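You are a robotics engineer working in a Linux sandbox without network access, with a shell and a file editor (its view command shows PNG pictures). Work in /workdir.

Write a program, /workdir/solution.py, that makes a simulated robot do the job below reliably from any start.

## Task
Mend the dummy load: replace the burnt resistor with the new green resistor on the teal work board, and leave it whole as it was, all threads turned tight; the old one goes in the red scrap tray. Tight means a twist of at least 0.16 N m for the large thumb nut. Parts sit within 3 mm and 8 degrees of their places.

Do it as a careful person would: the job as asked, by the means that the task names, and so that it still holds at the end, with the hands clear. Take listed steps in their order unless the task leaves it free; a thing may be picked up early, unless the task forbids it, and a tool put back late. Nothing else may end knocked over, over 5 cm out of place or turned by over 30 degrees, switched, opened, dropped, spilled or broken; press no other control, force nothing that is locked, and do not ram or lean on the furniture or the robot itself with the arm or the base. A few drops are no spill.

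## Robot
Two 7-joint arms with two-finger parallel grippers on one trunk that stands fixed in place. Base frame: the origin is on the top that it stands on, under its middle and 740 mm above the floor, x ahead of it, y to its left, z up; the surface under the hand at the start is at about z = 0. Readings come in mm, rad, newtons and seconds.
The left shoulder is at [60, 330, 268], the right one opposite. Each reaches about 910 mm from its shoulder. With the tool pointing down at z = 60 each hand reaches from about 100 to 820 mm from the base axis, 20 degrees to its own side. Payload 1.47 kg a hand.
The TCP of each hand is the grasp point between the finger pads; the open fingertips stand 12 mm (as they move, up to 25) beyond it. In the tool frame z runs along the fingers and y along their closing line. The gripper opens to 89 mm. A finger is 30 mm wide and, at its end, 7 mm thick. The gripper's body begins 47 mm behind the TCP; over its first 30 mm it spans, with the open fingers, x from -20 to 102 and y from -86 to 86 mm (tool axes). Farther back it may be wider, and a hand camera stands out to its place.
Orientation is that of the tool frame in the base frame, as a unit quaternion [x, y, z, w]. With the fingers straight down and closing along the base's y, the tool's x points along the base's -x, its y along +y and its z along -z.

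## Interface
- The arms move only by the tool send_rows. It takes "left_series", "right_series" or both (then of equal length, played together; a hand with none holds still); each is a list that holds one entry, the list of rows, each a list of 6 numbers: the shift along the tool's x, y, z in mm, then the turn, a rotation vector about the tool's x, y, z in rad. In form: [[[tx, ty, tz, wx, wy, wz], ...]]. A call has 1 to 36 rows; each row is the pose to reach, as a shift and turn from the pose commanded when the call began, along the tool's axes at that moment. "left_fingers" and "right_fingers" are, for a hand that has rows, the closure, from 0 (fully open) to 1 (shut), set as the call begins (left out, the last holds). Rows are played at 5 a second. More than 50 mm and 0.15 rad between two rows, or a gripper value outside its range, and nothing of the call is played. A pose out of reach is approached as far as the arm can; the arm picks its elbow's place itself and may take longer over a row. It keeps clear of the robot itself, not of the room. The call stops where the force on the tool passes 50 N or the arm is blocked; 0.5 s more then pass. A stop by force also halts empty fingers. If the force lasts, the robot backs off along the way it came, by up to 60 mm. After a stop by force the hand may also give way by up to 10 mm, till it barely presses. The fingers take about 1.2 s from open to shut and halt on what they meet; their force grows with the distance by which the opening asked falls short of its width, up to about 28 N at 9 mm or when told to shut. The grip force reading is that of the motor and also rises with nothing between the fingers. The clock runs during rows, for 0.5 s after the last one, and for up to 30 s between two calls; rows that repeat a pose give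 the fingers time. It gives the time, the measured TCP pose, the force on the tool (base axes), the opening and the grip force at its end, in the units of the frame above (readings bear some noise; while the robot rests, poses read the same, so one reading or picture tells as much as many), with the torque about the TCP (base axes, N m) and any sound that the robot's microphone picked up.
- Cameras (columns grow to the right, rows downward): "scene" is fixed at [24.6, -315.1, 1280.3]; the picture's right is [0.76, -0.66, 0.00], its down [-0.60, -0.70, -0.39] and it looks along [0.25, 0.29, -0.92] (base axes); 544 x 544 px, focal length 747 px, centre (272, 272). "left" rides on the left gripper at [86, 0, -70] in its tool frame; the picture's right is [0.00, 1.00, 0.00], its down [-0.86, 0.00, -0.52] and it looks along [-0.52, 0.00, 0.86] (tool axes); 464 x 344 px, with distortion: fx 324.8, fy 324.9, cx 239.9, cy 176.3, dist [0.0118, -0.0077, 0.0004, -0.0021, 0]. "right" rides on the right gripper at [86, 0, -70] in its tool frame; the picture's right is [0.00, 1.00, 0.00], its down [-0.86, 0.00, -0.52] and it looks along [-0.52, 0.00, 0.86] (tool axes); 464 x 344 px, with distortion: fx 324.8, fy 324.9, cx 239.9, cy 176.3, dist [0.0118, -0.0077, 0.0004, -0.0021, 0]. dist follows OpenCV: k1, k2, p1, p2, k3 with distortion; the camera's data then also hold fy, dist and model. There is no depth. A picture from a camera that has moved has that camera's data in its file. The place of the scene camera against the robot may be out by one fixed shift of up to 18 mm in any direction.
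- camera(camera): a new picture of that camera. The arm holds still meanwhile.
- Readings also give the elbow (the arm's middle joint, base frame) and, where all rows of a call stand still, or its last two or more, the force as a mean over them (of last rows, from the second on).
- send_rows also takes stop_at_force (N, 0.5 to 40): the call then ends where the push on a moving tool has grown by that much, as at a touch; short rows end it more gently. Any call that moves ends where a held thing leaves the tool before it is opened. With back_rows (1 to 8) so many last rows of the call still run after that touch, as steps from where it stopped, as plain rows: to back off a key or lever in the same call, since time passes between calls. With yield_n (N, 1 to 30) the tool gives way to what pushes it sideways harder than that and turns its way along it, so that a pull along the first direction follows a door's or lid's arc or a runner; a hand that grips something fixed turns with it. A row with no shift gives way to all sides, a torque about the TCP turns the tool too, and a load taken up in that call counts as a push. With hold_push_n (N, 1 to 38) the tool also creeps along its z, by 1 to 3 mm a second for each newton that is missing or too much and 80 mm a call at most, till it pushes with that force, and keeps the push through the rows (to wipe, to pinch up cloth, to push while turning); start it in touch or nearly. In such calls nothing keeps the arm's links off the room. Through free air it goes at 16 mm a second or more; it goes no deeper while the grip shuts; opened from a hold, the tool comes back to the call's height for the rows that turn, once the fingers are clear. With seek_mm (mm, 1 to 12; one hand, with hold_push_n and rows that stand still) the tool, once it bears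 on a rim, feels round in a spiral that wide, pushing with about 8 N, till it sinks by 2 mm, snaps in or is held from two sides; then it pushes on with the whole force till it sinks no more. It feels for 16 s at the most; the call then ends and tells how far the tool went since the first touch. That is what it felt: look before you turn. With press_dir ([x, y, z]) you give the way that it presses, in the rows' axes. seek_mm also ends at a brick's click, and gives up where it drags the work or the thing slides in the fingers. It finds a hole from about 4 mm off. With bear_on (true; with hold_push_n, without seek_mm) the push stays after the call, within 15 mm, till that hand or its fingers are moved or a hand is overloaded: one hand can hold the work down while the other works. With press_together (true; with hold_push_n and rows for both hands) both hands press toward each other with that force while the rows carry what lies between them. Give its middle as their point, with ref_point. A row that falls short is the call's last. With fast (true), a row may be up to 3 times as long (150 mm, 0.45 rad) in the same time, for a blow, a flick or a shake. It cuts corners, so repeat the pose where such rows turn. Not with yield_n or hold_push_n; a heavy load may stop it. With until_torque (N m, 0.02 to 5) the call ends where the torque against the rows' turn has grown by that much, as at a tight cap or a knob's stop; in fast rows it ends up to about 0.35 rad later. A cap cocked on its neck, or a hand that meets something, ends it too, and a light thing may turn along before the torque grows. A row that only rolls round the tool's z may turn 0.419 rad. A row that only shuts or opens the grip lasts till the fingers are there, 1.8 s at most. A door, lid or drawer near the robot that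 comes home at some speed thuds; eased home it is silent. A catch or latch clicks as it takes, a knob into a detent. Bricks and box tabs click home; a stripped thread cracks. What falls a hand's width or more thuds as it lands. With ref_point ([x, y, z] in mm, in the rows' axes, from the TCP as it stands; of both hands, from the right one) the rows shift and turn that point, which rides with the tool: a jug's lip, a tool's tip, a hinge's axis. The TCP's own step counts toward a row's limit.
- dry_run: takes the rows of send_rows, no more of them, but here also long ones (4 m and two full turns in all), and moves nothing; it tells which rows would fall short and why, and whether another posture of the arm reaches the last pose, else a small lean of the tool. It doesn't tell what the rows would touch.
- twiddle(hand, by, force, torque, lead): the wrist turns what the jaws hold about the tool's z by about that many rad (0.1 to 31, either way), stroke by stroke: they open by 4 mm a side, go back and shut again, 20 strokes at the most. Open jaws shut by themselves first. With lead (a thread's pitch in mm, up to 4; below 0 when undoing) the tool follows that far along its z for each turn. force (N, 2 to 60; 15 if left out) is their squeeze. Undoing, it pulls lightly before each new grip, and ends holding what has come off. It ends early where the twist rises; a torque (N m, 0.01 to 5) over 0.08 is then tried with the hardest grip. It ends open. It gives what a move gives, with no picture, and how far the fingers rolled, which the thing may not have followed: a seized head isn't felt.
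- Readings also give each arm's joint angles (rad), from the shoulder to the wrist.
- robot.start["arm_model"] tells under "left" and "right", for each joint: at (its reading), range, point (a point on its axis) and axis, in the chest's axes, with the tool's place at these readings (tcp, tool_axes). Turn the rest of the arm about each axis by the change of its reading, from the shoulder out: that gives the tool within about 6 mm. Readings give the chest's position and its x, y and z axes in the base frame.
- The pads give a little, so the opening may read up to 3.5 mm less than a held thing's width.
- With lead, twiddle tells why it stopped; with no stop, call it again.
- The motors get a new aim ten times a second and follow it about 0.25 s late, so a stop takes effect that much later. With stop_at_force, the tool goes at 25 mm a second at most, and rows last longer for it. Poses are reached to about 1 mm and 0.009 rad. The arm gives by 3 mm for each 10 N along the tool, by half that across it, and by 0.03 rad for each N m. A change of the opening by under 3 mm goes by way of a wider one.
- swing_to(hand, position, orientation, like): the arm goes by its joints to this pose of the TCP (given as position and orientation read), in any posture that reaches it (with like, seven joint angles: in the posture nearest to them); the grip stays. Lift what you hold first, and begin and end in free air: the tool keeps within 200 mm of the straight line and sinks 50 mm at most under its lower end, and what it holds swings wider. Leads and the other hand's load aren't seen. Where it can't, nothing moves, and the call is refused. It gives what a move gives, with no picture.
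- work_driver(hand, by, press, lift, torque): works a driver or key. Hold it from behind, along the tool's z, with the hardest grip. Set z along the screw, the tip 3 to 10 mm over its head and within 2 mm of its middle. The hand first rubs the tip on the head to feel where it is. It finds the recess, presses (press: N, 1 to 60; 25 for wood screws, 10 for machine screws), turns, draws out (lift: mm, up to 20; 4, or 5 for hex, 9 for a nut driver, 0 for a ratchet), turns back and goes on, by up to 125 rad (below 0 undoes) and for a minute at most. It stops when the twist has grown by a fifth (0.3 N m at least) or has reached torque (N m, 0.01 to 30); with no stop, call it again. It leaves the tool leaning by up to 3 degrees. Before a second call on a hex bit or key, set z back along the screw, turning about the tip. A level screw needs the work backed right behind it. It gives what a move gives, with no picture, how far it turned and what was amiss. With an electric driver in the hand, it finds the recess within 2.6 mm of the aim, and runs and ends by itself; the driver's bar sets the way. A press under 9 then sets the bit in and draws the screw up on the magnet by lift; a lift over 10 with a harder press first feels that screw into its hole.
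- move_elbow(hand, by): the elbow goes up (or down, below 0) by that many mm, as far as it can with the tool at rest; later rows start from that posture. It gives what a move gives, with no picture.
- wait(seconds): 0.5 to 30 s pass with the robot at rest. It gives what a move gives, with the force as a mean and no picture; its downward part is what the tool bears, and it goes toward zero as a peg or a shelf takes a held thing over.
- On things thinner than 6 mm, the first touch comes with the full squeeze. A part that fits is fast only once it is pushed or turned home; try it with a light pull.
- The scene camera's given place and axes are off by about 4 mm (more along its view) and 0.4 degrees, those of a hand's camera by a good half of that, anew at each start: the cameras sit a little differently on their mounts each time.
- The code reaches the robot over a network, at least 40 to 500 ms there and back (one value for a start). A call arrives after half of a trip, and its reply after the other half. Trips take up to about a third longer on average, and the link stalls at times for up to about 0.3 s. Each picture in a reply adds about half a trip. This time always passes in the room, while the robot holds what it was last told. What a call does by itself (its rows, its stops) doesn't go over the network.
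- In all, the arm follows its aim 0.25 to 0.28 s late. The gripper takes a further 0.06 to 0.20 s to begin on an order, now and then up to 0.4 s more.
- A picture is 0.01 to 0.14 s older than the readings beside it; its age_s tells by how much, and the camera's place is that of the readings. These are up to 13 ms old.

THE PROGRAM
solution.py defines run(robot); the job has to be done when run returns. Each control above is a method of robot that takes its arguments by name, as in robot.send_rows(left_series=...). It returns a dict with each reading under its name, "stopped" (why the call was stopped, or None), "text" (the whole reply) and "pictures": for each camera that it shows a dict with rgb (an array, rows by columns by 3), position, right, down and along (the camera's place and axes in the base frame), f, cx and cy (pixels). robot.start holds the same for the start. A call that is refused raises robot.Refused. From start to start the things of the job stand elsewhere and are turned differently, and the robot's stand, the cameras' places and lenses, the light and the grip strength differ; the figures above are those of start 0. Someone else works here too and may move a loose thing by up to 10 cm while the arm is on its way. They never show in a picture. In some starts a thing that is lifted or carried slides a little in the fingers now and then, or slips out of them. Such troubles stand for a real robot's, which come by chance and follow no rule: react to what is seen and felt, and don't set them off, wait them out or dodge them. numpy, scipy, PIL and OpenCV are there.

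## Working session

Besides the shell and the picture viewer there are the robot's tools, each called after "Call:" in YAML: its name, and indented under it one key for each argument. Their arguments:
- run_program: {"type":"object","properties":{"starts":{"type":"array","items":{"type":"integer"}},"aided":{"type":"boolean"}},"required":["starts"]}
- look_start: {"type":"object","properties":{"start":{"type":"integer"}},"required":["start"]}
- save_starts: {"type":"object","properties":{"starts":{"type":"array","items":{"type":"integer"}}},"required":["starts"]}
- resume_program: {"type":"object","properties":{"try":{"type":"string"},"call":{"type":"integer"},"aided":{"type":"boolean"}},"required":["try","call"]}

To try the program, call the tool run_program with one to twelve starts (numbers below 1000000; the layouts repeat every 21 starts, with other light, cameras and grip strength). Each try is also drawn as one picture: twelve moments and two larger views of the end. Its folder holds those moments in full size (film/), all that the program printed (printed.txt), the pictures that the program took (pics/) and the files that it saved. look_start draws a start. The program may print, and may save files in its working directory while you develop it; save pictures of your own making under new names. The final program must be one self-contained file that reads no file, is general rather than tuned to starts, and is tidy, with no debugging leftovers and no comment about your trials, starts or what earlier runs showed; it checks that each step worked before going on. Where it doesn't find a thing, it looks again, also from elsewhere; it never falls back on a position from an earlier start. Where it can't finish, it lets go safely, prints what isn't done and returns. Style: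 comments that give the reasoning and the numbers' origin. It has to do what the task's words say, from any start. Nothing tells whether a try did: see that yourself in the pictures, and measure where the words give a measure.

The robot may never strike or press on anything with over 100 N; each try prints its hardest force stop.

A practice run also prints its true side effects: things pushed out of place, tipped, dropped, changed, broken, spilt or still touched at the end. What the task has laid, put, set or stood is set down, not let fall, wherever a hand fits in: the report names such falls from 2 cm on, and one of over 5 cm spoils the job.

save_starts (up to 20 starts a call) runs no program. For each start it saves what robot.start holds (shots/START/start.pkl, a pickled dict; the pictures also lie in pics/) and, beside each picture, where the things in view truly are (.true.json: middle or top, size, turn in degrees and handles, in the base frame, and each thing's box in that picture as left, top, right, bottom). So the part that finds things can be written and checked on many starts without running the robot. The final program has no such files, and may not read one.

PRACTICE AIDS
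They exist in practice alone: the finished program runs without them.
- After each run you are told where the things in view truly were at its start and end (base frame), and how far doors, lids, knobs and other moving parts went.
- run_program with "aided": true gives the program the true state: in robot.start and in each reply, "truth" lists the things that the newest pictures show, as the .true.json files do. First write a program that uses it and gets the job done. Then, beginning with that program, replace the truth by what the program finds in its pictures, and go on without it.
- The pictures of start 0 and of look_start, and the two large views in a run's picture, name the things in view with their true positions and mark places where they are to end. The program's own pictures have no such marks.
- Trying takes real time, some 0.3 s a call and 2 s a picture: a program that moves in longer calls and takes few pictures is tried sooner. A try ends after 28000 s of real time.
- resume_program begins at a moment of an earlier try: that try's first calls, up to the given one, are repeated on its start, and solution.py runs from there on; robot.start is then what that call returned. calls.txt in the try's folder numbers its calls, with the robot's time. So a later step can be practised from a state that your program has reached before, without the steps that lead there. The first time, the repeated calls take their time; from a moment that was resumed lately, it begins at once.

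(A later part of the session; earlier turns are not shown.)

```bash
cd /workdir && cat src/c_arm.py
```

```text
# ---------------------------------------------------------------------------------------------
# The arm. Yaw is the heading of the tool's x, the camera's side; at pitch 0 it points down.
# ---------------------------------------------------------------------------------------------

SHOULDER = np.array([60.0, 330.0, 268.0])
FULL_OPENING = 89.0
EMPTY = 8.0         # fingers that shut further hold nothing: no part is that thin
TRAVEL = 215.0      # the empty hand moves about at this height, well over the studs
WRIST_SWING = 2.35  # the last joint turns 3.05 each way; the rest is left for the elbow's play

# The hand camera in the tool frame, as the robot's description gives it.
CAMERA_PLACE = np.array([86.0, 0.0, -70.0])
CAMERA_TILT = np.arctan2(0.5171, 0.8559)
CAMERA_AXES = turn([0, -CAMERA_TILT, 0]) @ np.array([[0, -1, 0], [1, 0, 0], [0, 0, 1]])


def tool_axes(yaw, pitch=0.0):
    return turn(yaw * UP) @ np.diag([1.0, -1.0, -1.0]) @ turn([0, pitch, 0])


def outward(place):
    """The yaw at which the wrist is in the middle of its range over that place."""
    return heading(place - SHOULDER)


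def within_wrist(yaw, place):
    """Of the yaws that give this heading, the one that the wrist can reach there."""
    return outward(place) + wrap(yaw - outward(place))


def easy_yaw(yaw, place):
    """The nearest yaw that leaves the wrist some play there."""
    return np.clip(yaw, outward(place) - WRIST_SWING, outward(place) + WRIST_SWING)


def nearest_yaw(line, place):
    """Of the two yaws along a line of that heading, the one that is easier on the wrist."""
    return outward(place) + wrap(2 * (line - outward(place))) / 2


def park_right_arm(robot):
    """Stand the right arm up at its own side, out of the way of the left one and the cameras."""
    angles = [0.8, 0.1, -0.75, 0.9, 0.0, 1.7, -2.5]
    model = robot.start["arm_model"]["right"]
    axes, shift = np.eye(3), np.array(robot.start["chest position"], float)
    for axis, point, now, then in zip(model["axis"], model["point"], model["at"], angles):
        joint = turn(unit(np.array(axis)) * (then - now))
        axes, shift = axes @ joint, shift + axes @ (point - joint @ point)
    orientation = Rotation.from_matrix(axes @ np.array(model["tool_axes"]).T).as_quat()
    robot.swing_to(hand="right", position=(axes @ model["tcp"] + shift).tolist(),
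                   orientation=orientation.tolist(), like=angles)


class Arm:
    """The left arm and its camera.

    Rows count from the pose last commanded, and each move lands about 0.6 mm off it at random.
    So that pose is tracked here; taking it from the readings would add these errors up.
    """

    def __init__(self, robot):
        self.robot, self.reading = robot, robot.start
        self.held_width = None       # the opening on the part in hand, if there is one
        self.mount = np.zeros(6)     # the camera's shift (mm) and turn (rad) from its given place
        self.board_tint = None
        self.resync()

    def measured(self):
        return (np.array(self.reading["left_position"]),
                Rotation.from_quat(self.reading["left_orientation"]).as_matrix())

    def resync(self):
        """After most stops the robot's aim is wherever the tool got to."""
        self.position, axes = self.measured()
        rough = outward(self.position) + self.reading["left_joint angles"][6]
        self.yaw = rough + wrap(heading(axes[:, 1]) + np.pi / 2 - rough)
        self.pitch = np.arctan2(axes[2, 0], -axes[2, 2])
        self.adrift = True  # any sideways lean of that aim goes untracked

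    def swing(self, position, yaw, pitch, like):
        orientation = Rotation.from_matrix(tool_axes(yaw, pitch)).as_quat()
        self.reading = self.robot.swing_to(hand="left", position=position.tolist(),
                                           orientation=orientation.tolist(), like=[float(a) for a in like])
        self.position, self.yaw, self.pitch, self.adrift = position, yaw, pitch, False

    def get_ready(self):
        """Go to a posture, elbow up and wrist centred, from which rows reach the whole board."""
        place = SHOULDER + [300, -200, 80]
        self.swing(place, outward(place), 0.0, [-outward(place), -0.3, 0, 2.2, 0, 1.3, 0])

    def aim(self):
        return np.r_[self.position, self.yaw, self.pitch]

    def rows_through(self, aims):
        back = tool_axes(self.yaw, self.pitch).T
        return [np.r_[back @ (aim[:3] - self.position), Rotation.from_matrix(back @ tool_axes(*aim[3:])).as_rotvec()]
                for aim in aims]

    def reaches(self, position, yaw, pitch):
        """Whether the arm can travel over that pose and come down to it."""
        over = np.r_[at_height(position, TRAVEL), yaw, pitch]
        rows = self.rows_through([*np.linspace(self.aim(), over, 7)[1:], np.r_[position, yaw, pitch]])
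        return "every row is in reach" in self.robot.dry_run(left_series=[np.array(rows).tolist()])["text"]

    def play(self, rows, position, yaw, pitch, **options):
        """Send rows that end at that pose. Returns whether a touch or a twist stopped them."""
        self.reading = self.robot.send_rows(left_series=[np.asarray(rows, float).tolist()], **options)
        stopped, reached = self.reading["stopped"], self.measured()[0]
        if stopped and "row's line" in stopped:
            way = position - self.position
            share = np.clip((reached - self.position) @ way / max(way @ way, 1e-6), 0, 1)
            self.position = self.position + share * way
        elif stopped or np.linalg.norm(reached - position) > 8:
            self.resync()
        else:
            self.position, self.yaw, self.pitch = position, yaw, pitch
        expected = stopped and ("row's line" in stopped or "until_torque" in options)
        if stopped and not expected:
            self.reading = self.robot.wait(seconds=1.0)  # let emptied fingers close before judging
        if self.held_width and self.reading["left_width"] < EMPTY:
            self.held_width = None
            raise Setback("it slipped out of the fingers")
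        if stopped and not expected:
            raise Setback(stopped)
        return bool(stopped)

    def move(self, position=None, yaw=None, pitch=None, step=None, guard=None):
        """Go straight to a pose, `step` mm a row. Returns whether `guard` newtons stopped it."""
        start = self.aim()
        goal = np.r_[self.position if position is None else position,
                     self.yaw if yaw is None else yaw, self.pitch if pitch is None else pitch]
        way = goal - start
        length, angle = np.linalg.norm(way[:3]), np.linalg.norm(way[3:])
        step = step or (30 if self.held_width else 45)
        count = int(max(1, np.ceil(length / step), np.ceil(angle / 0.14)))
        if count > 33 or angle > 3:  # too many rows for one call, or a turn that is ambiguous
            middle = start + way / 2
            return (self.move(middle[:3], *middle[3:], step, guard)
                    or self.move(goal[:3], *goal[3:], step, guard))
        easing = [1 - 0.25 / count] if length / count > 15 else []
        rows = self.rows_through([start + share * way for share in [*np.arange(1, count) / count, *easing, 1, 1]])
        return self.play(rows, goal[:3], *goal[3:], **({"stop_at_force": guard} if guard else {}))

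    def roll(self, angle, rise=0.0, **options):
        """Turn the upright tool anticlockwise as seen from above, and rise meanwhile."""
        count = int(abs(angle) / 0.4) + 1
        rows = np.outer(np.arange(1, count + 1) / count, [0, 0, -rise, 0, 0, -angle])
        return self.play(rows, self.position + rise * UP, self.yaw + angle, 0.0, **options)

    def rise(self, height=TRAVEL):
        if self.position[2] < height - 1:
            self.move(at_height(self.position, height))

    def travel(self, position, yaw, pitch=0.0):
        """Rise first, and then go across."""
        self.rise(min(position[2], TRAVEL))
        if self.adrift:  # a swing to the same pose makes the aim known again
            with contextlib.suppress(self.robot.Refused):
                self.swing(self.position, self.yaw, self.pitch, self.reading["left_joint angles"])
        if not np.allclose(self.aim(), np.r_[position, yaw, pitch], atol=0.002):
            self.move(position, yaw, pitch)

    def open(self, width):
        self.held_width = None
        self.play([np.zeros(6)], self.position, self.yaw, self.pitch, left_fingers=max(0.0, 1 - width / FULL_OPENING))

    def shut(self):
        opening = self.reading["left_width"]
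        self.play([np.zeros(6)], self.position, self.yaw, self.pitch, left_fingers=1.0)
        if self.reading["left_width"] < EMPTY:
            self.open(opening)
            raise Setback("the fingers did not shut on it")
        self.held_width = self.reading["left_width"]

    def twiddle(self, **options):
        self.reading = self.robot.twiddle(hand="left", **options)
        self.resync()
        return self.reading["stopped"] or ""

    def camera_pose(self, position, axes):
        """From the tool's pose: the place that comes with a picture is 2 mm out in the base frame."""
        return position + axes @ (CAMERA_PLACE + self.mount[:3]), axes @ turn(self.mount[3:]) @ CAMERA_AXES

    def look(self):
        picture = self.robot.camera(camera="left")["pictures"]["left"]
        view = View(picture, *self.camera_pose(*self.measured()), self.board_tint)
        view.tool = self.measured()
        return view

    def look_down(self, eye, yaw=0.0):
        """A picture from that place, with the camera pointing straight down."""
        self.travel(eye - tool_axes(yaw, CAMERA_TILT) @ CAMERA_PLACE, yaw, CAMERA_TILT)
        return self.look()

    def calibrate(self, marks, spots):
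        """Find the camera's true mount from (view, number, pixel) sightings of fixed spots.

        The spots' heights are known; their rough places are refined with it and returned.
        """
        def misses(x):
            self.mount = x[:6]
            spots[:, :2] = x[6:].reshape(-1, 2)
            for view, _, _ in marks:
                view.eye, view.axes = self.camera_pose(*view.tool)
            seen = [view.project(spots[number]) - pixel for view, number, pixel in marks]
            # Outlines are good to 0.3 px; the mount is given to about 2.5 mm and 0.005 rad.
            return np.r_[np.ravel(seen) / 0.3, x[:3] / 2.5, x[3:6] / 0.005]

        start = np.r_[np.zeros(6), spots[:, :2].ravel()]
        misses(least_squares(misses, start, x_scale="jac", loss="soft_l1", f_scale=3).x)
        return spots
```

```bash
cd /workdir && cat src/d_bench.py
```

```text
# ---------------------------------------------------------------------------------------------
# The bench: where the parts are, and where there is room
# ---------------------------------------------------------------------------------------------

NUT_HOME = COVER_TOP + NUT.stand          # height of a nut's middle when it is screwed down,
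NUT_LOOSE = NUT_HOME + THREAD_LENGTH      # and when it only rests on the start of the thread
LOOKOUT = 450.0                           # from this height the camera sees the board's whole depth

FINGER_REACH = 25.0  # of the tips beyond the TCP, when the fingers are nearly shut
PAD = 18.0           # round parts are held this far beyond the TCP, so that the tips clear the board
CLEARANCE = 22.0     # the fingers open by this much more than what they take
# The hand can pitch this far down at the board: a quarter turn, enough to stand a fallen part up.
PITCHES = np.radians([-30, -15, 0, 20, 40, 60])
PITCHED_SWING = 0.8  # only with the wrist this near its middle does the forearm stay well up

# offset: of the TCP from the part's middle; width: of the part between the fingers; axis: the
# part's, toward the end that is to be its top; set_down: the pitch at which to let go of it.
Grasp = namedtuple("Grasp", "offset yaw pitch width axis set_down")


class Part:
    """A thing of the job. `sure` is the share of its outline that a close look must confirm.

    Upright, it is gripped across `width`, with the TCP `grip` mm above its pose's centre.
    """

    def __init__(self, name, kind, sure, width=0.0, grip=0.0):
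        self.name, self.kind, self.sure, self.width, self.grip = name, kind, sure, width, grip
        self.opening = width + CLEARANCE
        self.pose = None  # as last seen
        self.missed = []  # grasps that did not work where it is now

    def upright(self):
        if isinstance(self.kind, Oblong):
            return True
        return (abs(self.pose.axis[2]) if self.kind.reversible else self.pose.axis[2]) > np.cos(0.2)

    def block(self):
        """(pose, plan size, top) of a box round it."""
        kind, (centre, axis) = self.kind, self.pose
        top = centre[2] + (kind.height(-axis) if isinstance(kind, Round) else 0)
        return Pose(centre, level(heading(axis))), kind.plan(axis), top


def covers(pose, size, place):
    offset = (place - pose.centre) @ turn(heading(pose.axis) * UP)
    return bool(np.all(np.abs(offset[:2]) < np.array(size) / 2))


def spread(*spans):
    """Points that fill a box, at most 10 mm apart."""
    ticks = [np.linspace(low, high, int(np.ceil((high - low) / 10)) + 1) for low, high in spans]
    return np.stack(np.meshgrid(*ticks), -1).reshape(-1, len(spans))


@functools.cache
def hand_points(opening):
    """Points on the lower faces of fingertips, fingers, body, camera and wrist, in the tool frame."""
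    boxes = [(-15, 15, opening / 2 + 10, FINGER_REACH, 12), (-17, 17, opening / 2 + 32, 12, -43),
             (-20, 102, 86, -43, -73), (-50, 102, 86, -73, -110), (-55, 55, 55, -110, -215), (-112, 55, 60, -215, -290)]
    return np.vstack([spread(xs, (-side, side), zs) for back, front, side, low, high in boxes
                      for xs, zs in (((back, front), (low, low)), ((back, back), (high, low)), ((front, front), (high, low)))])


def set_down_pitch(axis):
    """The pitch that brings a round part, held with this axis in the tool frame, nearest upright.

    If upright is out of range it is laid on its side, or failing that on its head.
    """
    pitches = wrap(np.arctan2(axis[0], -axis[2]) + np.pi / 2 * np.array([0, 1, -1, 2])).round(3)
    return next(pitch for pitch in pitches if PITCHES[0] - 0.06 < pitch < PITCHES[-1] + 0.06)


class Bench:
    """Finds the parts with the hand camera and keeps track of them."""

    def __init__(self, arm):
        self.arm = arm
        self.load = Part("dummy load", SHUT_LOAD, sure=0.45)
        self.tray = Part("scrap tray", TRAY, sure=0.35)
        self.cover = Part("cover", COVER, sure=0.7, width=46, grip=1)
        self.nuts = [Part(f"{which} nut", NUT, sure=0.5, width=25, grip=18) for which in ("first", "second")]
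        self.new = Part("new resistor", RESISTOR, sure=0.45, width=19, grip=35)
        self.burnt = Part("burnt resistor", BURNT, sure=0.3, width=19, grip=35)
        self.socket = None  # the burnt resistor's, as an offset along the load
        self.chart = None

    # Places on the load

    def on_load(self, offset, z):
        return at_height(self.load.pose.centre + offset * self.load.pose.axis, z)

    def seat(self, socket):
        return Pose(self.on_load(socket, BASE_TOP + RESISTOR.stand), UP)

    def in_socket(self, part):
        return (part in (self.new, self.burnt) and self.socket is not None and part.pose is not None
                and np.linalg.norm(part.pose.centre - self.seat(self.socket).centre) < 6)

    def in_tray(self, part):
        return self.floor_under(part, part.pose.centre) == TRAY_FLOOR

    def stud_under(self, part, pose):
        """The stud that the part must be on at this pose, if any."""
        on_top = part in self.nuts and pose.centre[2] > COVER_TOP and pose.axis[2] > 0.9
        return next((stud for stud in STUDS if on_top and gap(self.on_load(stud, 0), pose.centre) < 10), None)

    def occupant(self, view, socket):
        """RESISTOR, BURNT or None: a good one shows its green side, the burnt one a brown cap."""
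        seat = self.seat(socket)
        if view.match(RESISTOR, seat) > 0.45:
            return RESISTOR
        cap = arc(seat.centre + RESISTOR.stand * UP, UP, level(0), 5.0, 12)[0]
        return BURNT if view.has("brown", cap).mean() > 0.5 else None

    # The first look round

    def survey(self, scene):
        """Chart the board, find the load, the tray and the new resistor, and calibrate."""
        middle = self.board_in(scene)
        for _ in range(3):
            views = [self.arm.look_down(eye) for eye in self.lookouts(middle)[:3]]
            board = np.vstack([view.tint[teal(view.tint)] for view in views])
            if not len(board):
                middle = self.board_in(self.arm.robot.camera(camera="scene")["pictures"]["scene"])
                continue
            self.arm.board_tint = np.median(board, 0)
            for view in views:
                view.board_tint = self.arm.board_tint
            self.chart = Chart(views, middle)
            if gap(self.chart.middle, middle) < 60:
                break
            middle = self.chart.middle
        if self.chart is None:
            raise Trouble("the teal board is not in sight")
        self.pick_out(self.load, views)
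        self.calibrate(views)
        self.chart.explain(self.load.pose, np.add(BASE_SIZE, (2 * PLUG, 0)))
        for part in (self.tray, self.new):
            self.pick_out(part, views)
            self.chart.explain(*part.block()[:2])

    def board_in(self, scene):
        """The board's middle by the scene camera, which is good to some cm; else below the hand."""
        view = View(scene, np.array(scene["position"], float),
                    np.array([scene["right"], scene["down"], scene["along"]], float).T)
        mask = cv2.morphologyEx(teal(view.tint).astype(np.uint8), cv2.MORPH_OPEN, np.ones((5, 5), np.uint8))
        if np.count_nonzero(mask) < 1000:
            return at_height(self.arm.position, BOARD_TOP)
        points = view.on_level(np.argwhere(mask)[:, ::-1], BOARD_TOP)
        return np.percentile(points, [2, 98], axis=0).mean(0)  # the arms hide some of it

    @staticmethod
    def lookouts(middle):
        """Camera places; the first three see past the fingers to every spot on the board."""
        shifts = [(-20, 150), (-20, 0), (-20, -150), (120, -230), (120, 0), (120, 230), (-90, 80), (-90, -200)]
        return [at_height(middle[:2] + shift, LOOKOUT) for shift in shifts]

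    def pick_out(self, part, views):
        found = [entry for view in views for entry in self.candidates(part, view)]
        if found:
            self.note(part, max(found, key=lambda entry: entry[0])[1])
        else:
            self.find(part)

    def calibrate(self, views):
        """See both nuts from far, near and four sides: that fixes camera and load to 0.4 mm."""
        for _ in range(2):
            views = views + [self.arm.look_down(self.on_load(0, STUD_TIP + 200))]
            for yaw in np.linspace(1, -1, 4) * WRIST_SWING:
                self.arm.move(self.on_load(0, 175), outward(self.load.pose.centre) + yaw, 0.0)
                views.append(self.arm.look())
            marks = []
            for view in views:
                for guess in sightings(view, NUT, [COVER_TOP]):
                    stud = self.stud_under(self.nuts[0], guess)
                    if stud is not None:
                        pose, support = fit(view, NUT.outline, guess, (3, 3, 0))
                        if support > 0.6:
                            marks.append((view, STUDS.index(stud), view.project(pose.centre)))
            if len(marks) >= 9:
                break
            views = []
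            self.find(self.load)
        else:
            raise Trouble("the two thumb nuts are not to be seen on the load")
        spots = self.arm.calibrate(marks, np.array([self.on_load(stud, NUT_HOME) for stud in STUDS]))
        self.load.pose = Pose(at_height(spots.mean(0), COVER_TOP), unit(spots[1] - spots[0]))
        self.cover.pose = self.load.pose
        for nut, spot in zip(self.nuts, spots):
            nut.pose = Pose(spot, UP)

    # Finding a part

    def floor_under(self, part, place):
        """Height of what would bear the part there; None among the clutter beside the board."""
        if part is self.tray:
            return BOARD_TOP
        if part is not self.load:
            if part is not self.cover and covers(self.cover.pose, COVER.size, place):
                return self.cover.pose.centre[2]
            if covers(self.load.pose, BASE_SIZE, place):
                return BASE_TOP
            if covers(self.tray.pose, TRAY.size, place):
                return TRAY_FLOOR
        cell = self.chart.cell(place)
        return BOARD_TOP if self.chart.board[cell] else None if self.chart.clutter[cell] else 0.0

    def twins(self, part):
        """Middles of the things that look just like the part."""
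        if part in self.nuts:
            return [nut.pose.centre for nut in self.nuts if nut is not part and nut.pose]
        if part is self.new and self.socket is not None:
            return [self.seat(socket).centre for socket in SOCKETS if socket != self.socket]
        return []

    def candidates(self, part, view, guesses=()):
        """(score, pose, support) for each place where the view may show the part, best first."""
        def is_twin(place):
            sight = unit(place - view.eye)
            return any(np.linalg.norm(np.cross(twin - view.eye, sight)) < 12 for twin in self.twins(part))

        def may_rest(place, floor):
            round_about = place + 8 * np.array([level(quarter * np.pi / 2) for quarter in range(4)])
            return any(self.floor_under(part, spot) == floor for spot in round_about) and not is_twin(place)

        kind = part.kind
        floors = {0.0, BOARD_TOP, TRAY_FLOOR, BASE_TOP, self.cover.pose.centre[2] if self.cover.pose else 0.0}
        guesses = [*guesses, *sightings(view, kind, floors, may_rest)[:8]]
        fits = [fit(view, kind.outline, guess, (4, 4, 0), (0, 0, 12 if isinstance(kind, Round) else 3))
                for guess in guesses]
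        if part.width and not any(support >= part.sure for _, support in fits):  # it may be propped up
            fits += [fit(view, kind.outline, guess, (4, 4, 8), (8, 8, 8), reaches=(12, 8, 6, 4, 3, 2, 2))
                     for guess in guesses[:4]]
        found = []
        for pose, support in fits:
            match = view.match(kind, pose)
            if match > 0.45 and not is_twin(pose.centre):
                # Of poses that fit alike, the likelier is upright and rests on what is under it.
                upright = abs(pose.axis[2]) > 0.999
                borne = round(pose.centre[2] - kind.height(pose.axis)) == self.floor_under(part, pose.centre)
                found.append((match * support * (1 + 0.15 * upright + 0.15 * borne), pose, support))
        return sorted(found, key=lambda entry: -entry[0])

    def note(self, part, pose):
        """Keep the pose. A thing that looks the same both ways round keeps its sense."""
        if part.kind.reversible:
            sense = part.pose.axis if part.pose else level(outward(pose.centre)) + 2 * UP
            pose = Pose(pose.centre, pose.axis * (1 if pose.axis @ sense >= 0 else -1))
        if part is self.load and part.kind is SHUT_LOAD:
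            self.cover.pose = pose
            if part.pose and gap(part.pose.centre, pose.centre) < 2:
                return  # within the cover's play on its studs: the load itself has not moved
        part.pose = pose

    def recognise(self, part, view):
        """Update the part's pose from a close look, if that shows it beyond doubt."""
        guesses = [part.pose]
        stud = self.stud_under(part, part.pose)
        if stud is not None:
            guesses = [Pose(self.on_load(stud, z), UP) for z in (NUT_HOME, NUT_LOOSE)]
        found = self.candidates(part, view, guesses)
        if not found or found[0][2] < part.sure:
            return False
        pose = found[0][1]
        stud = self.stud_under(part, pose)
        if stud is not None:  # its height is where the line of sight to it passes the stud
            sight, axis = pose.centre - view.eye, self.on_load(stud, 0)
            share = (axis - view.eye)[:2] @ sight[:2] / (sight[:2] @ sight[:2])
            pose = Pose(at_height(axis, np.clip(view.eye[2] + share * sight[2], NUT_HOME, NUT_LOOSE)), UP)
        self.note(part, pose)
        return True

    def stays(self, part):
        """Whether a new look shows the part where it was, or its colour if it is half hidden."""
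        before, view = part.pose, self.arm.look()
        if not self.recognise(part, view):
            return view.match(part.kind, before) > 0.35
        swing = np.linalg.norm(part.pose.axis - before.axis) * max(part.kind.plan(before.axis)) / 2
        return max(np.linalg.norm(part.pose.centre - before.centre), swing) < 4

    def confirm(self, part):
        """Look at the part from right above it, if need be from two sides. Returns the view of it."""
        arm, misses = self.arm, 0
        for _ in range(4):
            before = part.pose.centre
            yaw = self.view_yaw(part)
            if misses:
                yaw -= np.copysign(2.0, yaw - outward(before))
            arm.travel(at_height(before, max(TRAVEL, arm.position[2]) if arm.held_width else TRAVEL), yaw)
            view = arm.look()
            if not self.recognise(part, view):
                misses += 1
                if misses == 2:
                    break
            elif gap(before, part.pose.centre) < 15:
                return view
        return None

    def find(self, part):
        """Look where the part was, then at the load, then all over. Returns the view of it."""
        if part.pose and not self.in_socket(part) and (view := self.confirm(part)):
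            return view
        last = part.pose
        if isinstance(part.kind, Round):  # it may be in the load, or have been moved with it
            view = self.find(self.load)
            if self.socket is not None and self.occupant(view, self.socket) is part.kind:
                part.pose = self.seat(self.socket)
                return view
        nearby = [at_height(last.centre, 330)] if last else []
        for eye in nearby + self.lookouts(self.chart.middle):
            tried = []
            for _, pose, _ in self.candidates(part, self.arm.look_down(eye)):
                if len(tried) < 3 and all(gap(pose.centre, place) > 30 for place in tried):
                    tried.append(pose.centre)
                    self.note(part, pose)
                    if view := self.confirm(part):
                        return view
                    part.pose = last
        raise Trouble(f"the {part.name} is nowhere to be seen")

    # Room for the hand

    def blocks(self, but):
        """The known things but one, as (pose, plan size, top)."""
        def post(offset, width, top):
            return Pose(self.on_load(offset, top), self.load.pose.axis), (width, width), top

        tray, load = self.tray.pose, self.load.pose
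        return [self.tray.block(), (tray, np.subtract(TRAY.size, 12), TRAY_FLOOR),
                (load, np.add(BASE_SIZE, (2 * PLUG, 0)), BASE_TOP),
                *(post(socket, 27, SOCKET_RIM) for socket in SOCKETS),
                *(post(socket, 19, BASE_TOP + RESISTOR.length) for socket in SOCKETS if socket != self.socket),
                *(part.block() for part in (self.new, self.burnt, self.cover, *self.nuts) if part.pose and part is not but),
                *(post(stud, 7, STUD_TIP) for stud in STUDS)]

    def fixed_yaw(self, part):
        """The yaw for a part that leaves no choice, else None."""
        centre, axis = part.pose
        if part is self.cover:
            return within_wrist(heading(axis), centre)
        if part is self.tray or self.in_socket(part):  # in the load the fingers only fit across the row
            return nearest_yaw(heading(axis if part is self.tray else self.load.pose.axis), centre)
        return outward(centre) if self.stud_under(part, part.pose) is not None else None

    def view_yaw(self, part):
        if part is self.load:  # from its side, where its resistors do not hide each other
            return nearest_yaw(heading(part.pose.axis) + np.pi / 2, part.pose.centre)
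        return self.grasps(part)[0].yaw

    def holds(self, part):
        """(grasp, flaw) for each way to take a loose round part, whatever stands round it."""
        kind, (centre, axis) = part.kind, part.pose
        if part.upright():
            yaws = outward(centre) + np.linspace(-1, 1, 25) * WRIST_SWING
            pitches, ends = [0.0], [UP]
        else:
            yaws = within_wrist(heading(axis) + np.arange(8) * np.pi / 4, centre)[::1 if axis[2] < -0.9 else 2]
            pitches, ends = PITCHES, [axis, -axis] if kind.reversible else [axis]
        for yaw, pitch, end, aside in itertools.product(yaws, pitches, ends, (0, -10, 10)):
            swing = abs(yaw - outward(centre))
            if swing > (WRIST_SWING + 0.2 if abs(pitch) < 0.4 else PITCHED_SWING):
                continue
            axes = tool_axes(yaw, pitch)
            endwise = abs(end @ axes[:, 1]) > 0.4  # the fingers close on its ends, not on its flanks
            offset = (0 if endwise else part.grip - PAD) * end - axes @ [aside, 0, PAD]
            tips = offset[2] - FINGER_REACH * np.cos(pitch) - 15 * abs(np.sin(pitch))
            lift = max(0, 2 - kind.height(axis) - tips)  # that keeps the fingertips off the floor
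            # What the grasp leaves to be done: the tilt that remains once the part is set down.
            set_down = pitch if endwise else set_down_pitch(axes.T @ end)
            after = tool_axes(0, set_down) @ axes.T @ end
            chores = 10 * np.arccos(np.clip(after[2], -1, 1)) + 5 * endwise
            flaw = chores + 1.5 * lift + 3 * swing + 2 * abs(pitch) + 1.2 * abs(aside)
            yield Grasp(offset + lift * UP, yaw, pitch, kind.plan(axis)[0 if endwise else 1], end, set_down), flaw

    def grasps(self, part):
        """The ways to take the part, best first: clear of other things, and with it in sight."""
        centre, yaw = part.pose.centre, self.fixed_yaw(part)
        if yaw is not None:
            return [Grasp(part.grip * UP, yaw, 0.0, part.width, part.pose.axis if part is self.cover else UP, 0.0)]
        room = self.chart.room(self.blocks(part))

        def merit(hold):
            grasp, flaw = hold
            tcp, axes = centre + grasp.offset, tool_axes(grasp.yaw, grasp.pitch)
            hand = room(tcp + hand_points(round(grasp.width + CLEARANCE)) @ axes.T)
            sight = room(np.linspace(centre, tcp + axes @ CAMERA_PLACE, 15)[2:])
            missed = sum(abs(grasp.yaw - old.yaw) + abs(grasp.pitch - old.pitch) < 0.5 for old in part.missed)
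            return min(hand, 20) + 2 * min(hand - 4, 0) + 0.5 * np.clip(sight, -5, 15) - flaw - 15 * missed

        return [grasp for grasp, _ in sorted(self.holds(part), key=merit, reverse=True)]

    def grasp(self, part):
        for grasp in self.grasps(part):
            if self.arm.reaches(part.pose.centre + grasp.offset, grasp.yaw, grasp.pitch):
                return grasp
        raise Trouble(f"the {part.name} is out of reach")

    def spots(self, part, grip, pitch):
        """(pose, yaw) for each spot to lay the part at, the roomiest and handiest first.

        grip is its pose in the tool frame, and pitch the hand's when it lets go.
        """
        kind, blocks = part.kind, self.blocks(part)
        if part in self.nuts and self.socket is None:  # the cover comes off next, and needs the most room
            pose, _ = self.spots(self.cover, Pose(self.cover.grip * UP, level(0)), 0.0)[0]
            blocks.append((pose, COVER.size, pose.centre[2]))
        room = self.chart.room(blocks)

        # All as seen from the board under the part's middle, at yaw 0.
        axis = tool_axes(0, pitch) @ grip.axis
        middle = (BOARD_TOP + kind.height(axis)) * UP
        points = np.vstack([hand_points(round(part.opening)), np.linspace(grip.centre, CAMERA_PLACE, 15)])
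        hand = middle + (points - grip.centre) @ tool_axes(0, pitch).T
        length, width = kind.plan(axis)
        foot = spread((-length / 2, length / 2), (-width / 2, width / 2), (0.5, 0.5)) @ turn(heading(axis) * UP).T
        # A part that is not upright yet is taken again with the hand at an end of its pitch.
        ends = [] if part is self.cover or axis[2] > 0.9 else PITCHES[[0, -1]]
        later = [middle + (points - PAD * UP) @ tool_axes(0, end).T for end in ends]

        places = self.chart.places
        places = places[(gap(places, SHOULDER) > (400 if pitch or later else 280)) & (gap(places, SHOULDER) < 580)]
        yaws = heading(self.load.pose.axis) + np.pi / 4 * np.arange(8)
        spots = []
        for yaw in yaws:
            swing = np.abs(wrap(yaw - heading((places - SHOULDER).T)))
            near = places[swing < (PITCHED_SWING if pitch or later else WRIST_SWING)]
            for_hand, for_foot, *for_later = (room(near[:, None] + shape[shape[:, 2] < Chart.TALL] @ turn(yaw * UP).T)
                                              for shape in (hand, foot, *later))
            # Well away from the other things it neither hides them nor is in the way of taking them.
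            merit = (np.minimum(for_hand, 25) + 0.4 * np.minimum(for_foot, 60) + sum(np.minimum(for_later, 20))
                     - 0.03 * gap(near, self.load.pose.centre) - 2 * np.abs(wrap(yaw - heading((near - SHOULDER).T))))
            fits = np.minimum(for_hand, for_foot) > 3
            spots += [(score, Pose(place + middle, turn(yaw * UP) @ axis), within_wrist(yaw, place))
                      for score, place in zip(merit[fits], near[fits])]
        # Spots next to a better one are left out: if that is out of reach, so are they.
        distinct = {}
        for _, pose, yaw in sorted(spots, key=lambda spot: -spot[0]):
            distinct.setdefault((*pose.centre[:2] // 80, round(yaw, 1)), (pose, yaw))
        if not distinct:
            raise Trouble(f"there is no room on the board for the {part.name}")
        return list(distinct.values())
```

```bash
cd /workdir && cat src/e_job.py
```

```text
# ---------------------------------------------------------------------------------------------
# The job
# ---------------------------------------------------------------------------------------------

TRIES = 8
CARRY = 150.0                # underside of a carried part: it clears the studs even if it slides
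STROKE = 2 * WRIST_SWING     # of the wrist, on a nut
STROKE_RISE = PITCH * STROKE / (2 * np.pi)
STROKE_OPENING = 36.0
TIGHT = 0.35                 # twice the 0.16 N m asked for, as the wrist's reading is noisy
# Sockets, holes and nuts have about 1 mm of play. After a miss the aim is moved round by this.
NUDGES = [(0, 0), (0, 0), (1.2, 0), (-1.2, 0), (0, 1.2), (0, -1.2), (1.5, 1.5), (-1.5, 1.5), (-1.5, -1.5), (1.5, -1.5)]


class Job:
    def __init__(self, robot):
        self.robot = robot
        self.arm = Arm(robot)
        self.bench = Bench(self.arm)
        self.held = None   # the part last gripped,
        self.grasp = None  # how it was taken,
        self.grip = None   # and its pose in the tool frame, for as long as it is carried

    def steps(self):
        bench = self.bench
        return [
            ("find the parts", self.look_round),
            ("take off the first nut", lambda: self.bring(bench.nuts[0], self.lay_down)),
            ("take off the second nut", lambda: self.bring(bench.nuts[1], self.lay_down)),
            ("take off the cover", self.take_off_cover),
            ("put the burnt resistor in the scrap tray", self.scrap_burnt),
            ("plug in the new resistor", lambda: self.bring(bench.new, self.plug_in)),
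            ("put the cover back", lambda: self.bring(bench.cover, self.put_cover_on)),
            ("screw on and tighten the first nut", lambda: self.bring(bench.nuts[0], self.screw_on)),
            ("screw on and tighten the second nut", lambda: self.bring(bench.nuts[1], self.screw_on)),
            ("check the finished work", self.check_result),
        ]

    # Taking and putting

    def bring(self, part, put):
        """Pick the part up and put(part) it; after any setback find it again and start over."""
        bench = self.bench
        for _ in range(TRIES):
            try:
                if self.arm.held_width:  # it is askew or would not go in: take it and the load afresh
                    self.empty_hand()
                    bench.find(bench.load)
                bench.find(part)
                if part is not bench.burnt or not bench.in_tray(part):
                    self.pick_up(part)
                    put(part)
                return
            except Setback as setback:
                print(f"The {part.name}: {setback}. Trying again.")
        raise Trouble(f"the {part.name} did not get there in {TRIES} tries")

    def empty_hand(self):
        """Set down what is carried. A nut that is still on its thread is only let go."""
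        if self.grip:
            self.lay_down(self.held)
        else:
            self.arm.open(STROKE_OPENING)

    def reach_for(self, part):
        """Bring the open fingers round the part, watching on the way down that it stays put."""
        arm, bench = self.arm, self.bench
        for _ in range(3):
            grasp = bench.grasp(part)
            part.missed.append(grasp)
            arm.open(grasp.width + CLEARANCE)
            arm.travel(at_height(part.pose.centre + grasp.offset, TRAVEL), grasp.yaw, grasp.pitch)
            # First stop: the fingertips 12 mm over its top.
            over = part.block()[2] + 12 + FINGER_REACH - (part.pose.centre + grasp.offset)[2]
            for height in (over, 0):
                if arm.move(part.pose.centre + grasp.offset + height * UP, guard=6):
                    break
                # One in a socket is placed by the load, and is hard to see among its neighbours.
                if not bench.in_socket(part) and not bench.stays(part):
                    break
            else:
                return grasp
            bench.find(part)
        raise Setback("the fingers could not get round it")

    def pick_up(self, part):
        arm, bench = self.arm, self.bench
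        self.held, self.grasp, self.grip = part, self.reach_for(part), None
        if bench.stud_under(part, part.pose) is not None:
            self.unscrew(part)
        else:
            arm.shut()
        position, axes = arm.measured()
        self.grip = Pose(axes.T @ (part.pose.centre - position), axes.T @ self.grasp.axis)
        start = arm.position
        if arm.move(start + 25 * UP, guard=15):
            arm.move(start, guard=4)
            arm.open(self.grasp.width + CLEARANCE)
            raise Setback("it is caught on something")
        part.missed = []
        if part is bench.cover:
            bench.load.kind, bench.load.pose = OPEN_LOAD, Pose(bench.on_load(0, BASE_TOP), bench.load.pose.axis)
        arm.move(at_height(start, self.carry_height(part)))
        # The pads may give by 3.5 mm.
        if not part.upright() or not -4.5 < arm.held_width - part.width < 2.5:
            raise Setback("it has to be stood up first")

    def carry_height(self, part):
        return CARRY + part.kind.stand + np.linalg.norm(self.grip.centre)

    def carry(self, part, place, yaw, pitch=0.0):
        """Take the part over that place. It is turned at the end that is further from the load."""
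        arm, load = self.arm, self.bench.load.pose.centre
        start, goal = (at_height(end, self.carry_height(part)) for end in (arm.position, place))
        if gap(start, load) > gap(goal, load):
            arm.travel(start, easy_yaw(yaw, start))
        else:
            arm.travel(goal, easy_yaw(arm.yaw, goal))
        arm.travel(goal, yaw, pitch)

    def measure_grip(self, part):
        """See how the part sits in the fingers now; it may have slid down in them."""
        view = self.arm.look()
        position, axes = view.tool
        centre, axis = position + axes @ self.grip.centre, axes @ self.grip.axis
        # Its colour shows the slide to a few mm; its edges settle the matter.
        slid = sorted((Pose(centre - slide * UP, axis) for slide in range(-9, 28, 3)),
                      key=lambda pose: -view.match(part.kind, pose))
        pose, support = max((fit(view, part.kind.outline, guess, (1, 1, 3), (0, 0, 1), axes, (6, 4, 3, 2, 2))
                             for guess in [Pose(centre, axis), *slid[:3]]), key=lambda result: result[1])
        if support < part.sure:
            raise Setback("it sits askew in the fingers")
        self.grip = Pose(axes.T @ (pose.centre - position), axes.T @ pose.axis)

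    def tcp_for(self, centre):
        """Where the TCP must be for the held part's middle to be there."""
        return centre - tool_axes(self.arm.yaw, self.arm.pitch) @ self.grip.centre

    def touch_down(self, part, pose):
        """Lower the part until it bears, and let go."""
        tcp = self.tcp_for(pose.centre)
        if not (self.arm.move(tcp + 10 * UP, guard=4) or self.arm.move(tcp - 15 * UP, step=3, guard=3)):
            raise Setback("there was nothing under it")
        self.release(part, pose)

    def release(self, part, pose):
        self.arm.open(self.grasp.width + CLEARANCE)
        part.pose, self.grip = pose, None

    def lay_down(self, part):
        """Set the part on a free spot of the board, as near to upright as the hand can turn it."""
        bench, pitch = self.bench, self.grasp.set_down
        for pose, yaw in bench.spots(part, self.grip, pitch):
            if self.arm.reaches(pose.centre - tool_axes(yaw, pitch) @ self.grip.centre, yaw, pitch):
                break
        else:
            raise Trouble(f"no free spot for the {part.name} is in reach")
        self.carry(part, pose.centre, yaw, pitch)
        self.touch_down(part, pose)
        bench.find(part)
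        if bench.floor_under(part, part.pose.centre) != BOARD_TOP:
            raise Setback("it did not stay on the board")

    def insert(self, part, centre, yaw, depth, in_view=0.0):
        """Lower the part into its seat, whose rim it meets `depth` mm before it is home.

        From `in_view` mm over home upward, nothing stands between it and the camera.
        """
        arm = self.arm
        self.carry(part, centre, yaw)
        self.measure_grip(part)
        for nudge in NUDGES:
            aim = centre + [*nudge, 0]
            arm.move(self.tcp_for(aim) + (max(depth, in_view) + 6) * UP, guard=6)
            self.measure_grip(part)
            tcp = self.tcp_for(aim)
            if not (arm.move(tcp + (depth + 4) * UP, guard=6) or arm.move(tcp - 6 * UP, step=2.5, guard=3.5)):
                break
            short = arm.measured()[0][2] - tcp[2]
            if abs(short) < 4:
                return
            if short < 0:
                break
            arm.move(arm.position + 5 * UP)
        raise Setback("it would not go home")

    # The steps

    def look_round(self):
        park_right_arm(self.robot)
        self.arm.get_ready()
        self.bench.survey(self.robot.start["pictures"]["scene"])

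    def unscrew(self, nut):
        """Undo the nut between the open fingers, stroke by stroke, and end up holding it."""
        arm = self.arm
        arm.roll(outward(nut.pose.centre) - WRIST_SWING - arm.yaw)
        for _ in range(14):
            arm.shut()
            arm.roll(STROKE, STROKE_RISE)
            nut.pose = Pose(nut.pose.centre + STROKE_RISE * UP, UP)
            if nut.pose.centre[2] > NUT_LOOSE - 0.5:  # it is off when a light pull lifts it
                start = arm.position
                if not arm.move(start + 4 * UP, step=0.5, guard=3):
                    nut.pose = Pose(nut.pose.centre + 4 * UP, UP)
                    return
                arm.move(start)
            arm.open(STROKE_OPENING)
            arm.roll(-STROKE)
        raise Setback("it does not come off its stud")

    def take_off_cover(self):
        bench = self.bench
        bench.find(bench.load)
        self.bring(bench.cover, self.lay_down)

    def scrap_burnt(self):
        bench = self.bench
        for _ in range(3):
            view = bench.find(bench.load)
            occupants = [bench.occupant(view, socket) for socket in SOCKETS]
            if occupants.count(RESISTOR) == len(SOCKETS) - 1 and BURNT in occupants:
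                break
        else:
            raise Trouble("no single resistor in the load looks burnt")
        bench.socket = SOCKETS[occupants.index(BURNT)]
        bench.burnt.pose = bench.seat(bench.socket)
        self.bring(bench.burnt, self.put_in_tray)
        if bench.occupant(bench.find(bench.load), bench.socket) is not None:
            raise Trouble("the burnt resistor's socket is not empty")

    def put_in_tray(self, part):
        bench, tray = self.bench, self.bench.tray
        self.carry(part, tray.pose.centre, bench.fixed_yaw(tray))
        for _ in range(TRIES):
            bench.find(tray)
            centre = at_height(tray.pose.centre, TRAY_FLOOR + part.kind.stand)
            self.carry(part, centre, bench.fixed_yaw(tray))
            # A last look with the resistor's foot still well over the rim.
            if not self.arm.move(self.tcp_for(centre) + 45 * UP, guard=4) and bench.stays(tray):
                break
        else:
            raise Setback("the tray does not stay put")
        self.touch_down(part, Pose(centre, UP))
        bench.find(tray)
        bench.find(part)
        if not bench.in_tray(part):
            raise Setback("it is not in the tray")

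    def plug_in(self, part):
        bench = self.bench
        centre = bench.seat(bench.socket).centre
        yaw = nearest_yaw(heading(bench.load.pose.axis), centre)
        self.insert(part, centre, yaw, SOCKET_RIM - BASE_TOP, in_view=STUD_TIP - BASE_TOP)
        self.release(part, Pose(centre, UP))
        bench.find(part)
        if not bench.in_socket(part):
            raise Setback("it is not in its socket")

    def put_cover_on(self, cover):
        bench, load = self.bench, self.bench.load
        centre = at_height(load.pose.centre, COVER_TOP)
        # Its top is 2 mm thick and goes over the studs.
        self.insert(cover, centre, within_wrist(heading(load.pose.axis), centre), STUD_TIP - COVER_TOP + 2)
        self.release(cover, Pose(centre, load.pose.axis))
        bench.find(cover)
        if np.linalg.norm(cover.pose.centre - centre) > 2.5:
            raise Setback("it does not sit on the load")
        load.kind, load.pose = SHUT_LOAD, Pose(centre, load.pose.axis)

    def screw_on(self, nut):
        arm, bench = self.arm, self.bench
        centre = bench.on_load(STUDS[bench.nuts.index(nut)], NUT_LOOSE)
        middle = outward(centre)
        self.insert(nut, centre, easy_yaw(arm.yaw, centre), STUD_TIP - (NUT_LOOSE - NUT.stand))
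        # The stud holds it now. Grip it anew about the stud's axis and run it down.
        self.release(nut, Pose(centre, UP))
        arm.move(centre + nut.grip * UP)
        for _ in range(12):
            arm.roll(middle + WRIST_SWING - arm.yaw)
            arm.shut()
            sink = min(STROKE_RISE, arm.position[2] - NUT_HOME - nut.grip)
            snug = arm.roll(-STROKE, -sink, until_torque=0.1)
            arm.open(STROKE_OPENING)
            if snug:
                break
        else:
            raise Setback("its thread does not catch")
        arm.move(at_height(centre, NUT_HOME + nut.grip), middle)
        if not any("torque asked for" in arm.twiddle(by=6, torque=TIGHT, lead=PITCH) for _ in range(3)):
            raise Setback("it does not get tight")
        nut.pose = Pose(at_height(centre, NUT_HOME), UP)
        self.confirm_home(nut)

    def confirm_home(self, nut):
        self.bench.find(nut)
        if self.bench.stud_under(nut, nut.pose) is None or nut.pose.centre[2] > NUT_HOME + 2.5:
            raise Setback("it is not down on the cover")

    def check_result(self):
        bench = self.bench
        bench.find(bench.tray)
        self.bring(bench.burnt, self.put_in_tray)  # only a look, if it is still there
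        bench.find(bench.load)
        for nut in bench.nuts:
            self.confirm_home(nut)

    def stand_clear(self):
        """Set down anything still held, and take the hand away."""
        for _ in range(2):
            if self.arm.held_width:
                with contextlib.suppress(Setback, Trouble, self.robot.Refused):
                    self.empty_hand()
        with contextlib.suppress(Setback, self.robot.Refused):
            if self.arm.held_width:  # no better place: let go wherever it first bears
                self.arm.move(at_height(self.arm.position, FINGER_REACH), guard=3)
                self.arm.open(self.grasp.width + CLEARANCE)
            self.arm.rise(TRAVEL + 60)


def run(robot):
    job = Job(robot)
    steps = job.steps()
    for number, (_, step) in enumerate(steps):
        try:
            step()
        except (Setback, Trouble, robot.Refused) as reason:
            print(f"Stopped: {reason}. Not done: " + "; ".join(name for name, _ in steps[number:]) + ".")
            break
    else:
        print("The dummy load is mended, and the burnt resistor is in the scrap tray.")
    job.stand_clear()
```

```bash
cd /workdir && cat src/z_dev.py src/x_drop.py
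```

```text
# ======== practice only: logging wrapper ========
import pickle, time, traceback
np.set_printoptions(precision=1, suppress=True, linewidth=250)
_run = run
LOG = None
SPY = None
def log(*a):
    print(*a, file=LOG, flush=True)
class Spy:
    def __init__(s, robot):
        s.r = robot; s.Refused = robot.Refused; s.start = robot.start; s.last = robot.start; s.pics = []; s.truth = robot.start.get('truth'); s.n = 0; s.hook = None
    def __getattr__(s, name):
        def call(**k):
            if s.hook: k = s.hook(name, k) or k
            s.n += 1
            try: r = getattr(s.r, name)(**k)
            except s.Refused as e:
                log('REFUSED', name, e); raise
            if r.get('truth'): s.truth = r['truth']
            if name == 'camera':
                p = dict(r['pictures'][k['camera']]); p['rgb'] = cv2.imencode('.png', p['rgb'])[1]
                tag = '>'.join(f.name for f in traceback.extract_stack()[:-1] if f.name not in ('run', '<lambda>', 'look', 'bring', 'w', '<listcomp>', '<module>') and 'solution' in f.filename)
                s.pics.append(dict(tag=tag, pic=p, truth=r.get('truth'), read={a: v for a, v in s.last.items() if a.startswith('left') or a == 'time_s'}))
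                log('PIC', len(s.pics) - 1, tag)
            elif 'left_position' in r:
                s.last = r
                o = {a: (round(b, 2) if isinstance(b, float) else b) for a, b in k.items() if 'series' not in a and a not in ('position', 'orientation', 'like')}
                R = Rotation.from_quat(r['left_orientation']).as_matrix()
                extra = [l for l in r['text'].split('\n') if not l.startswith(('right', 'chest', 'left_', 'time_s', 'left joints', 'stops so'))]
                log('#%d t%.1f' % (s.n, r['time_s']), name, o, 'p', np.array(r['left_position']), 'yaw %.0f' % np.degrees(heading(R[:, 0])), 'q7 %.1f' % r['left_joint angles'][6], 'F', np.array(r['left_wrist_force']), 'Tz', r['left_wrist_torque'][2], 'w', r['left_width'], extra or '')
            return r
        return call
NAMES = {'nut': 'large thumb nut', 'cover': 'vented cover', 'new': 'green resistor', 'burnt': 'burnt resistor', 'tray': 'red scrap tray', 'load': 'dummy load base'}
def true_near(part, c):
    name = [v for k, v in NAMES.items() if k in part.name][0]
    T = [t for t in (SPY.truth or []) if t['name'] == name and 'centre' in t]
    if not T: return 'no truth'
    t = min(T, key=lambda t: gap(t['centre'], c)); dz = {'large thumb nut': 2.4, 'vented cover': 35, 'red scrap tray': 13}.get(name, 0)
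    if name == 'large thumb nut': dz *= np.cos(np.radians(t.get('tilt', 0)))
    return 'err %s tilt %s' % (c - np.array(t['centre']) - dz * UP, t.get('tilt'))
def after(cls, name, note):
    f = getattr(cls, name)
    def w(self, *a, **k):
        try: r = f(self, *a, **k)
        except (Setback, Trouble) as e:
            log('  !!', name, repr(e)); raise
        note(self, r, *a); return r
    setattr(cls, name, w)
after(Bench, 'candidates', lambda b, r, part, *a: log('  cand', part.name, [('%.2f/%.2f' % (sc / max(su, 1e-6), su), p.centre.round(1).tolist(), p.axis.round(2).tolist()) for sc, p, su in r[:3]], true_near(part, r[0][1].centre) if r else ''))
after(Bench, 'spots', lambda b, r, part, g, p: log('  spot', part.name, r[0][0].centre, 'yaw %.0f pitch %.0f' % (np.degrees(r[0][1]), np.degrees(p))))
after(Bench, 'grasp', lambda b, g, part: log('  grasp', part.name, part.pose.centre, part.pose.axis.round(2).tolist(), 'off', g.offset, 'yaw %.0f pitch %.0f down %.0f w %.0f' % (*np.degrees([g.yaw, g.pitch, g.set_down]), g.width), true_near(part, part.pose.centre)))
after(Bench, 'calibrate', lambda b, r, v: log('  mount', b.arm.mount[:3], b.arm.mount[3:] * 1000, [true_near(n, n.pose.centre) for n in b.nuts]))
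after(Job, 'measure_grip', lambda j, r, part: log('  grip', j.grip.centre, true_near(part, j.arm.measured()[0] + j.arm.measured()[1] @ j.grip.centre)))
for _n in ('pick_up', 'lay_down', 'insert', 'reach_for', 'put_in_tray', 'screw_on'):
    after(Job, _n, lambda j, r, part, *a, _n=_n: log('== t%.0f' % SPY.last['time_s'], _n, part.name))
_init = Job.__init__
def _i(self, robot):
    _init(self, robot); SPY.job = self
Job.__init__ = _i
def run(robot):
    global LOG, SPY
    LOG = open('log.txt', 'w'); SPY = Spy(robot); t0 = time.time()
    if 'inject' in globals(): inject(SPY)
    try: globals().get('practice', _run)(SPY)
    except Exception as e:
        traceback.print_exc(file=LOG); print('CRASH', repr(e))
    finally:
        b = SPY.job.bench
        pickle.dump(SPY.pics, open('pics.pkl', 'wb')); pickle.dump((SPY.job.arm.mount, SPY.job.arm.board_tint, b.chart and vars(b.chart)), open('state.pkl', 'wb'))
        print('wall %.0f sim %.0f pics %d' % (time.time() - t0, SPY.last['time_s'], len(SPY.pics))); LOG.close()

def practice(robot):
    rng = np.random.default_rng(int(np.asarray(robot.start['pictures']['scene']['rgb']).sum()) % 100000)
    job = Job(robot); arm, bench = job.arm, job.bench
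    steps = dict(enumerate(s for _, s in job.steps()))
    def true_of(part):
        name = [v for k, v in NAMES.items() if k in part.name][0]
        return [(t['centre'], t.get('tilt')) for t in SPY.truth if t['name'] == name and 'centre' in t and not (abs(t['centre'][2] - 65) < 1 and t.get('tilt') == 0 and any(gap(t['centre'], c) < 3 for c in bench.twins(part)))]
    def drop(part):
        load = bench.load.pose.centre
        res = part in (bench.new, bench.burnt)
        mode = rng.choice(['socket150', 'socket90', 'side150', 'side90', 'row150', 'fast150', 'fast55'] if res else ['edge', 'edge', 'pitch'])
        pitch, under, speed = 0.0, 150, None
        if res:
            under = int(''.join(c for c in mode if c.isdigit())); seat = bench.seat(bench.socket).centre
            place = seat + [rng.normal(0, .7), rng.normal(0, .7), 0] if 'socket' in mode else seat + [rng.choice([-1, 1]) * rng.uniform(2, 47), 0, 0] if 'side' in mode else load + [rng.uniform(-15, 15), rng.uniform(-90, 90), 0]
            yaw = -np.pi / 2
            if 'fast' in mode: place = load + [0, 0, 0] + [100, rng.uniform(-60, 60), 0]; yaw = rng.choice([0, -np.pi / 2])
        elif mode == 'edge':
            place = load + [rng.choice([-1, 1]) * rng.uniform(5, 48), rng.uniform(-80, 80), 0]; yaw = outward(place)
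        else:
            place = bench.spots(part, job.grip, 0.0)[0][0].centre; pitch = rng.uniform(0.3, 1.0); yaw = outward(place)
        job.carry(part, place, yaw, pitch)
        if under < 150 and arm.move(arm.position - (150 - under) * UP, guard=4): mode += '-touched'
        if 'fast' in mode:
            arm.held_width = None; goal = arm.position + [0, 90, 0]
            arm.play(arm.rows_through(np.linspace(arm.aim(), np.r_[goal, arm.yaw, 0], 4)[1:]), goal, arm.yaw, 0.0, left_fingers=0.3)
        else: arm.open(42)
        job.grip = None; part.pose = Pose(at_height(place, BOARD_TOP + part.kind.stand), UP)
        robot.wait(seconds=4); arm.rise(); arm.look_down(at_height(load, 520))
        log('DROP', part.name, mode, place, '->', true_of(part))
    def trial(part, put, n):
        for k in range(n):
            t0 = SPY.last['time_s']
            try:
                if part is bench.burnt and bench.in_tray(part):
                    bench.find(part)
                    if not part.upright(): return True
                    job.pick_up(part); drop(part)
                else: job.bring(part, drop)
                job.bring(part, put)
                log('RESULT ok', part.name, true_of(part), 't %.0f' % (SPY.last['time_s'] - t0))
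            except (Trouble, Setback) as e:
                log('RESULT FAILED', part.name, e); print('FAILED', part.name, e); job.stand_clear(); return False
        return True
    global print
    print = lambda *a, **k: __builtins__['print'](*a, **k) if k or 'Trying again' not in str(a) else log('SETBACK', *a)
    steps[0](); steps[1](); steps[2]()
    trial(bench.nuts[1], job.lay_down, 2)
    steps[3](); steps[4]()
    trial(bench.new, job.lay_down, 6)
    trial(bench.burnt, job.put_in_tray, 3)
    trial(bench.nuts[0], job.lay_down, 2)
    job.stand_clear()
```

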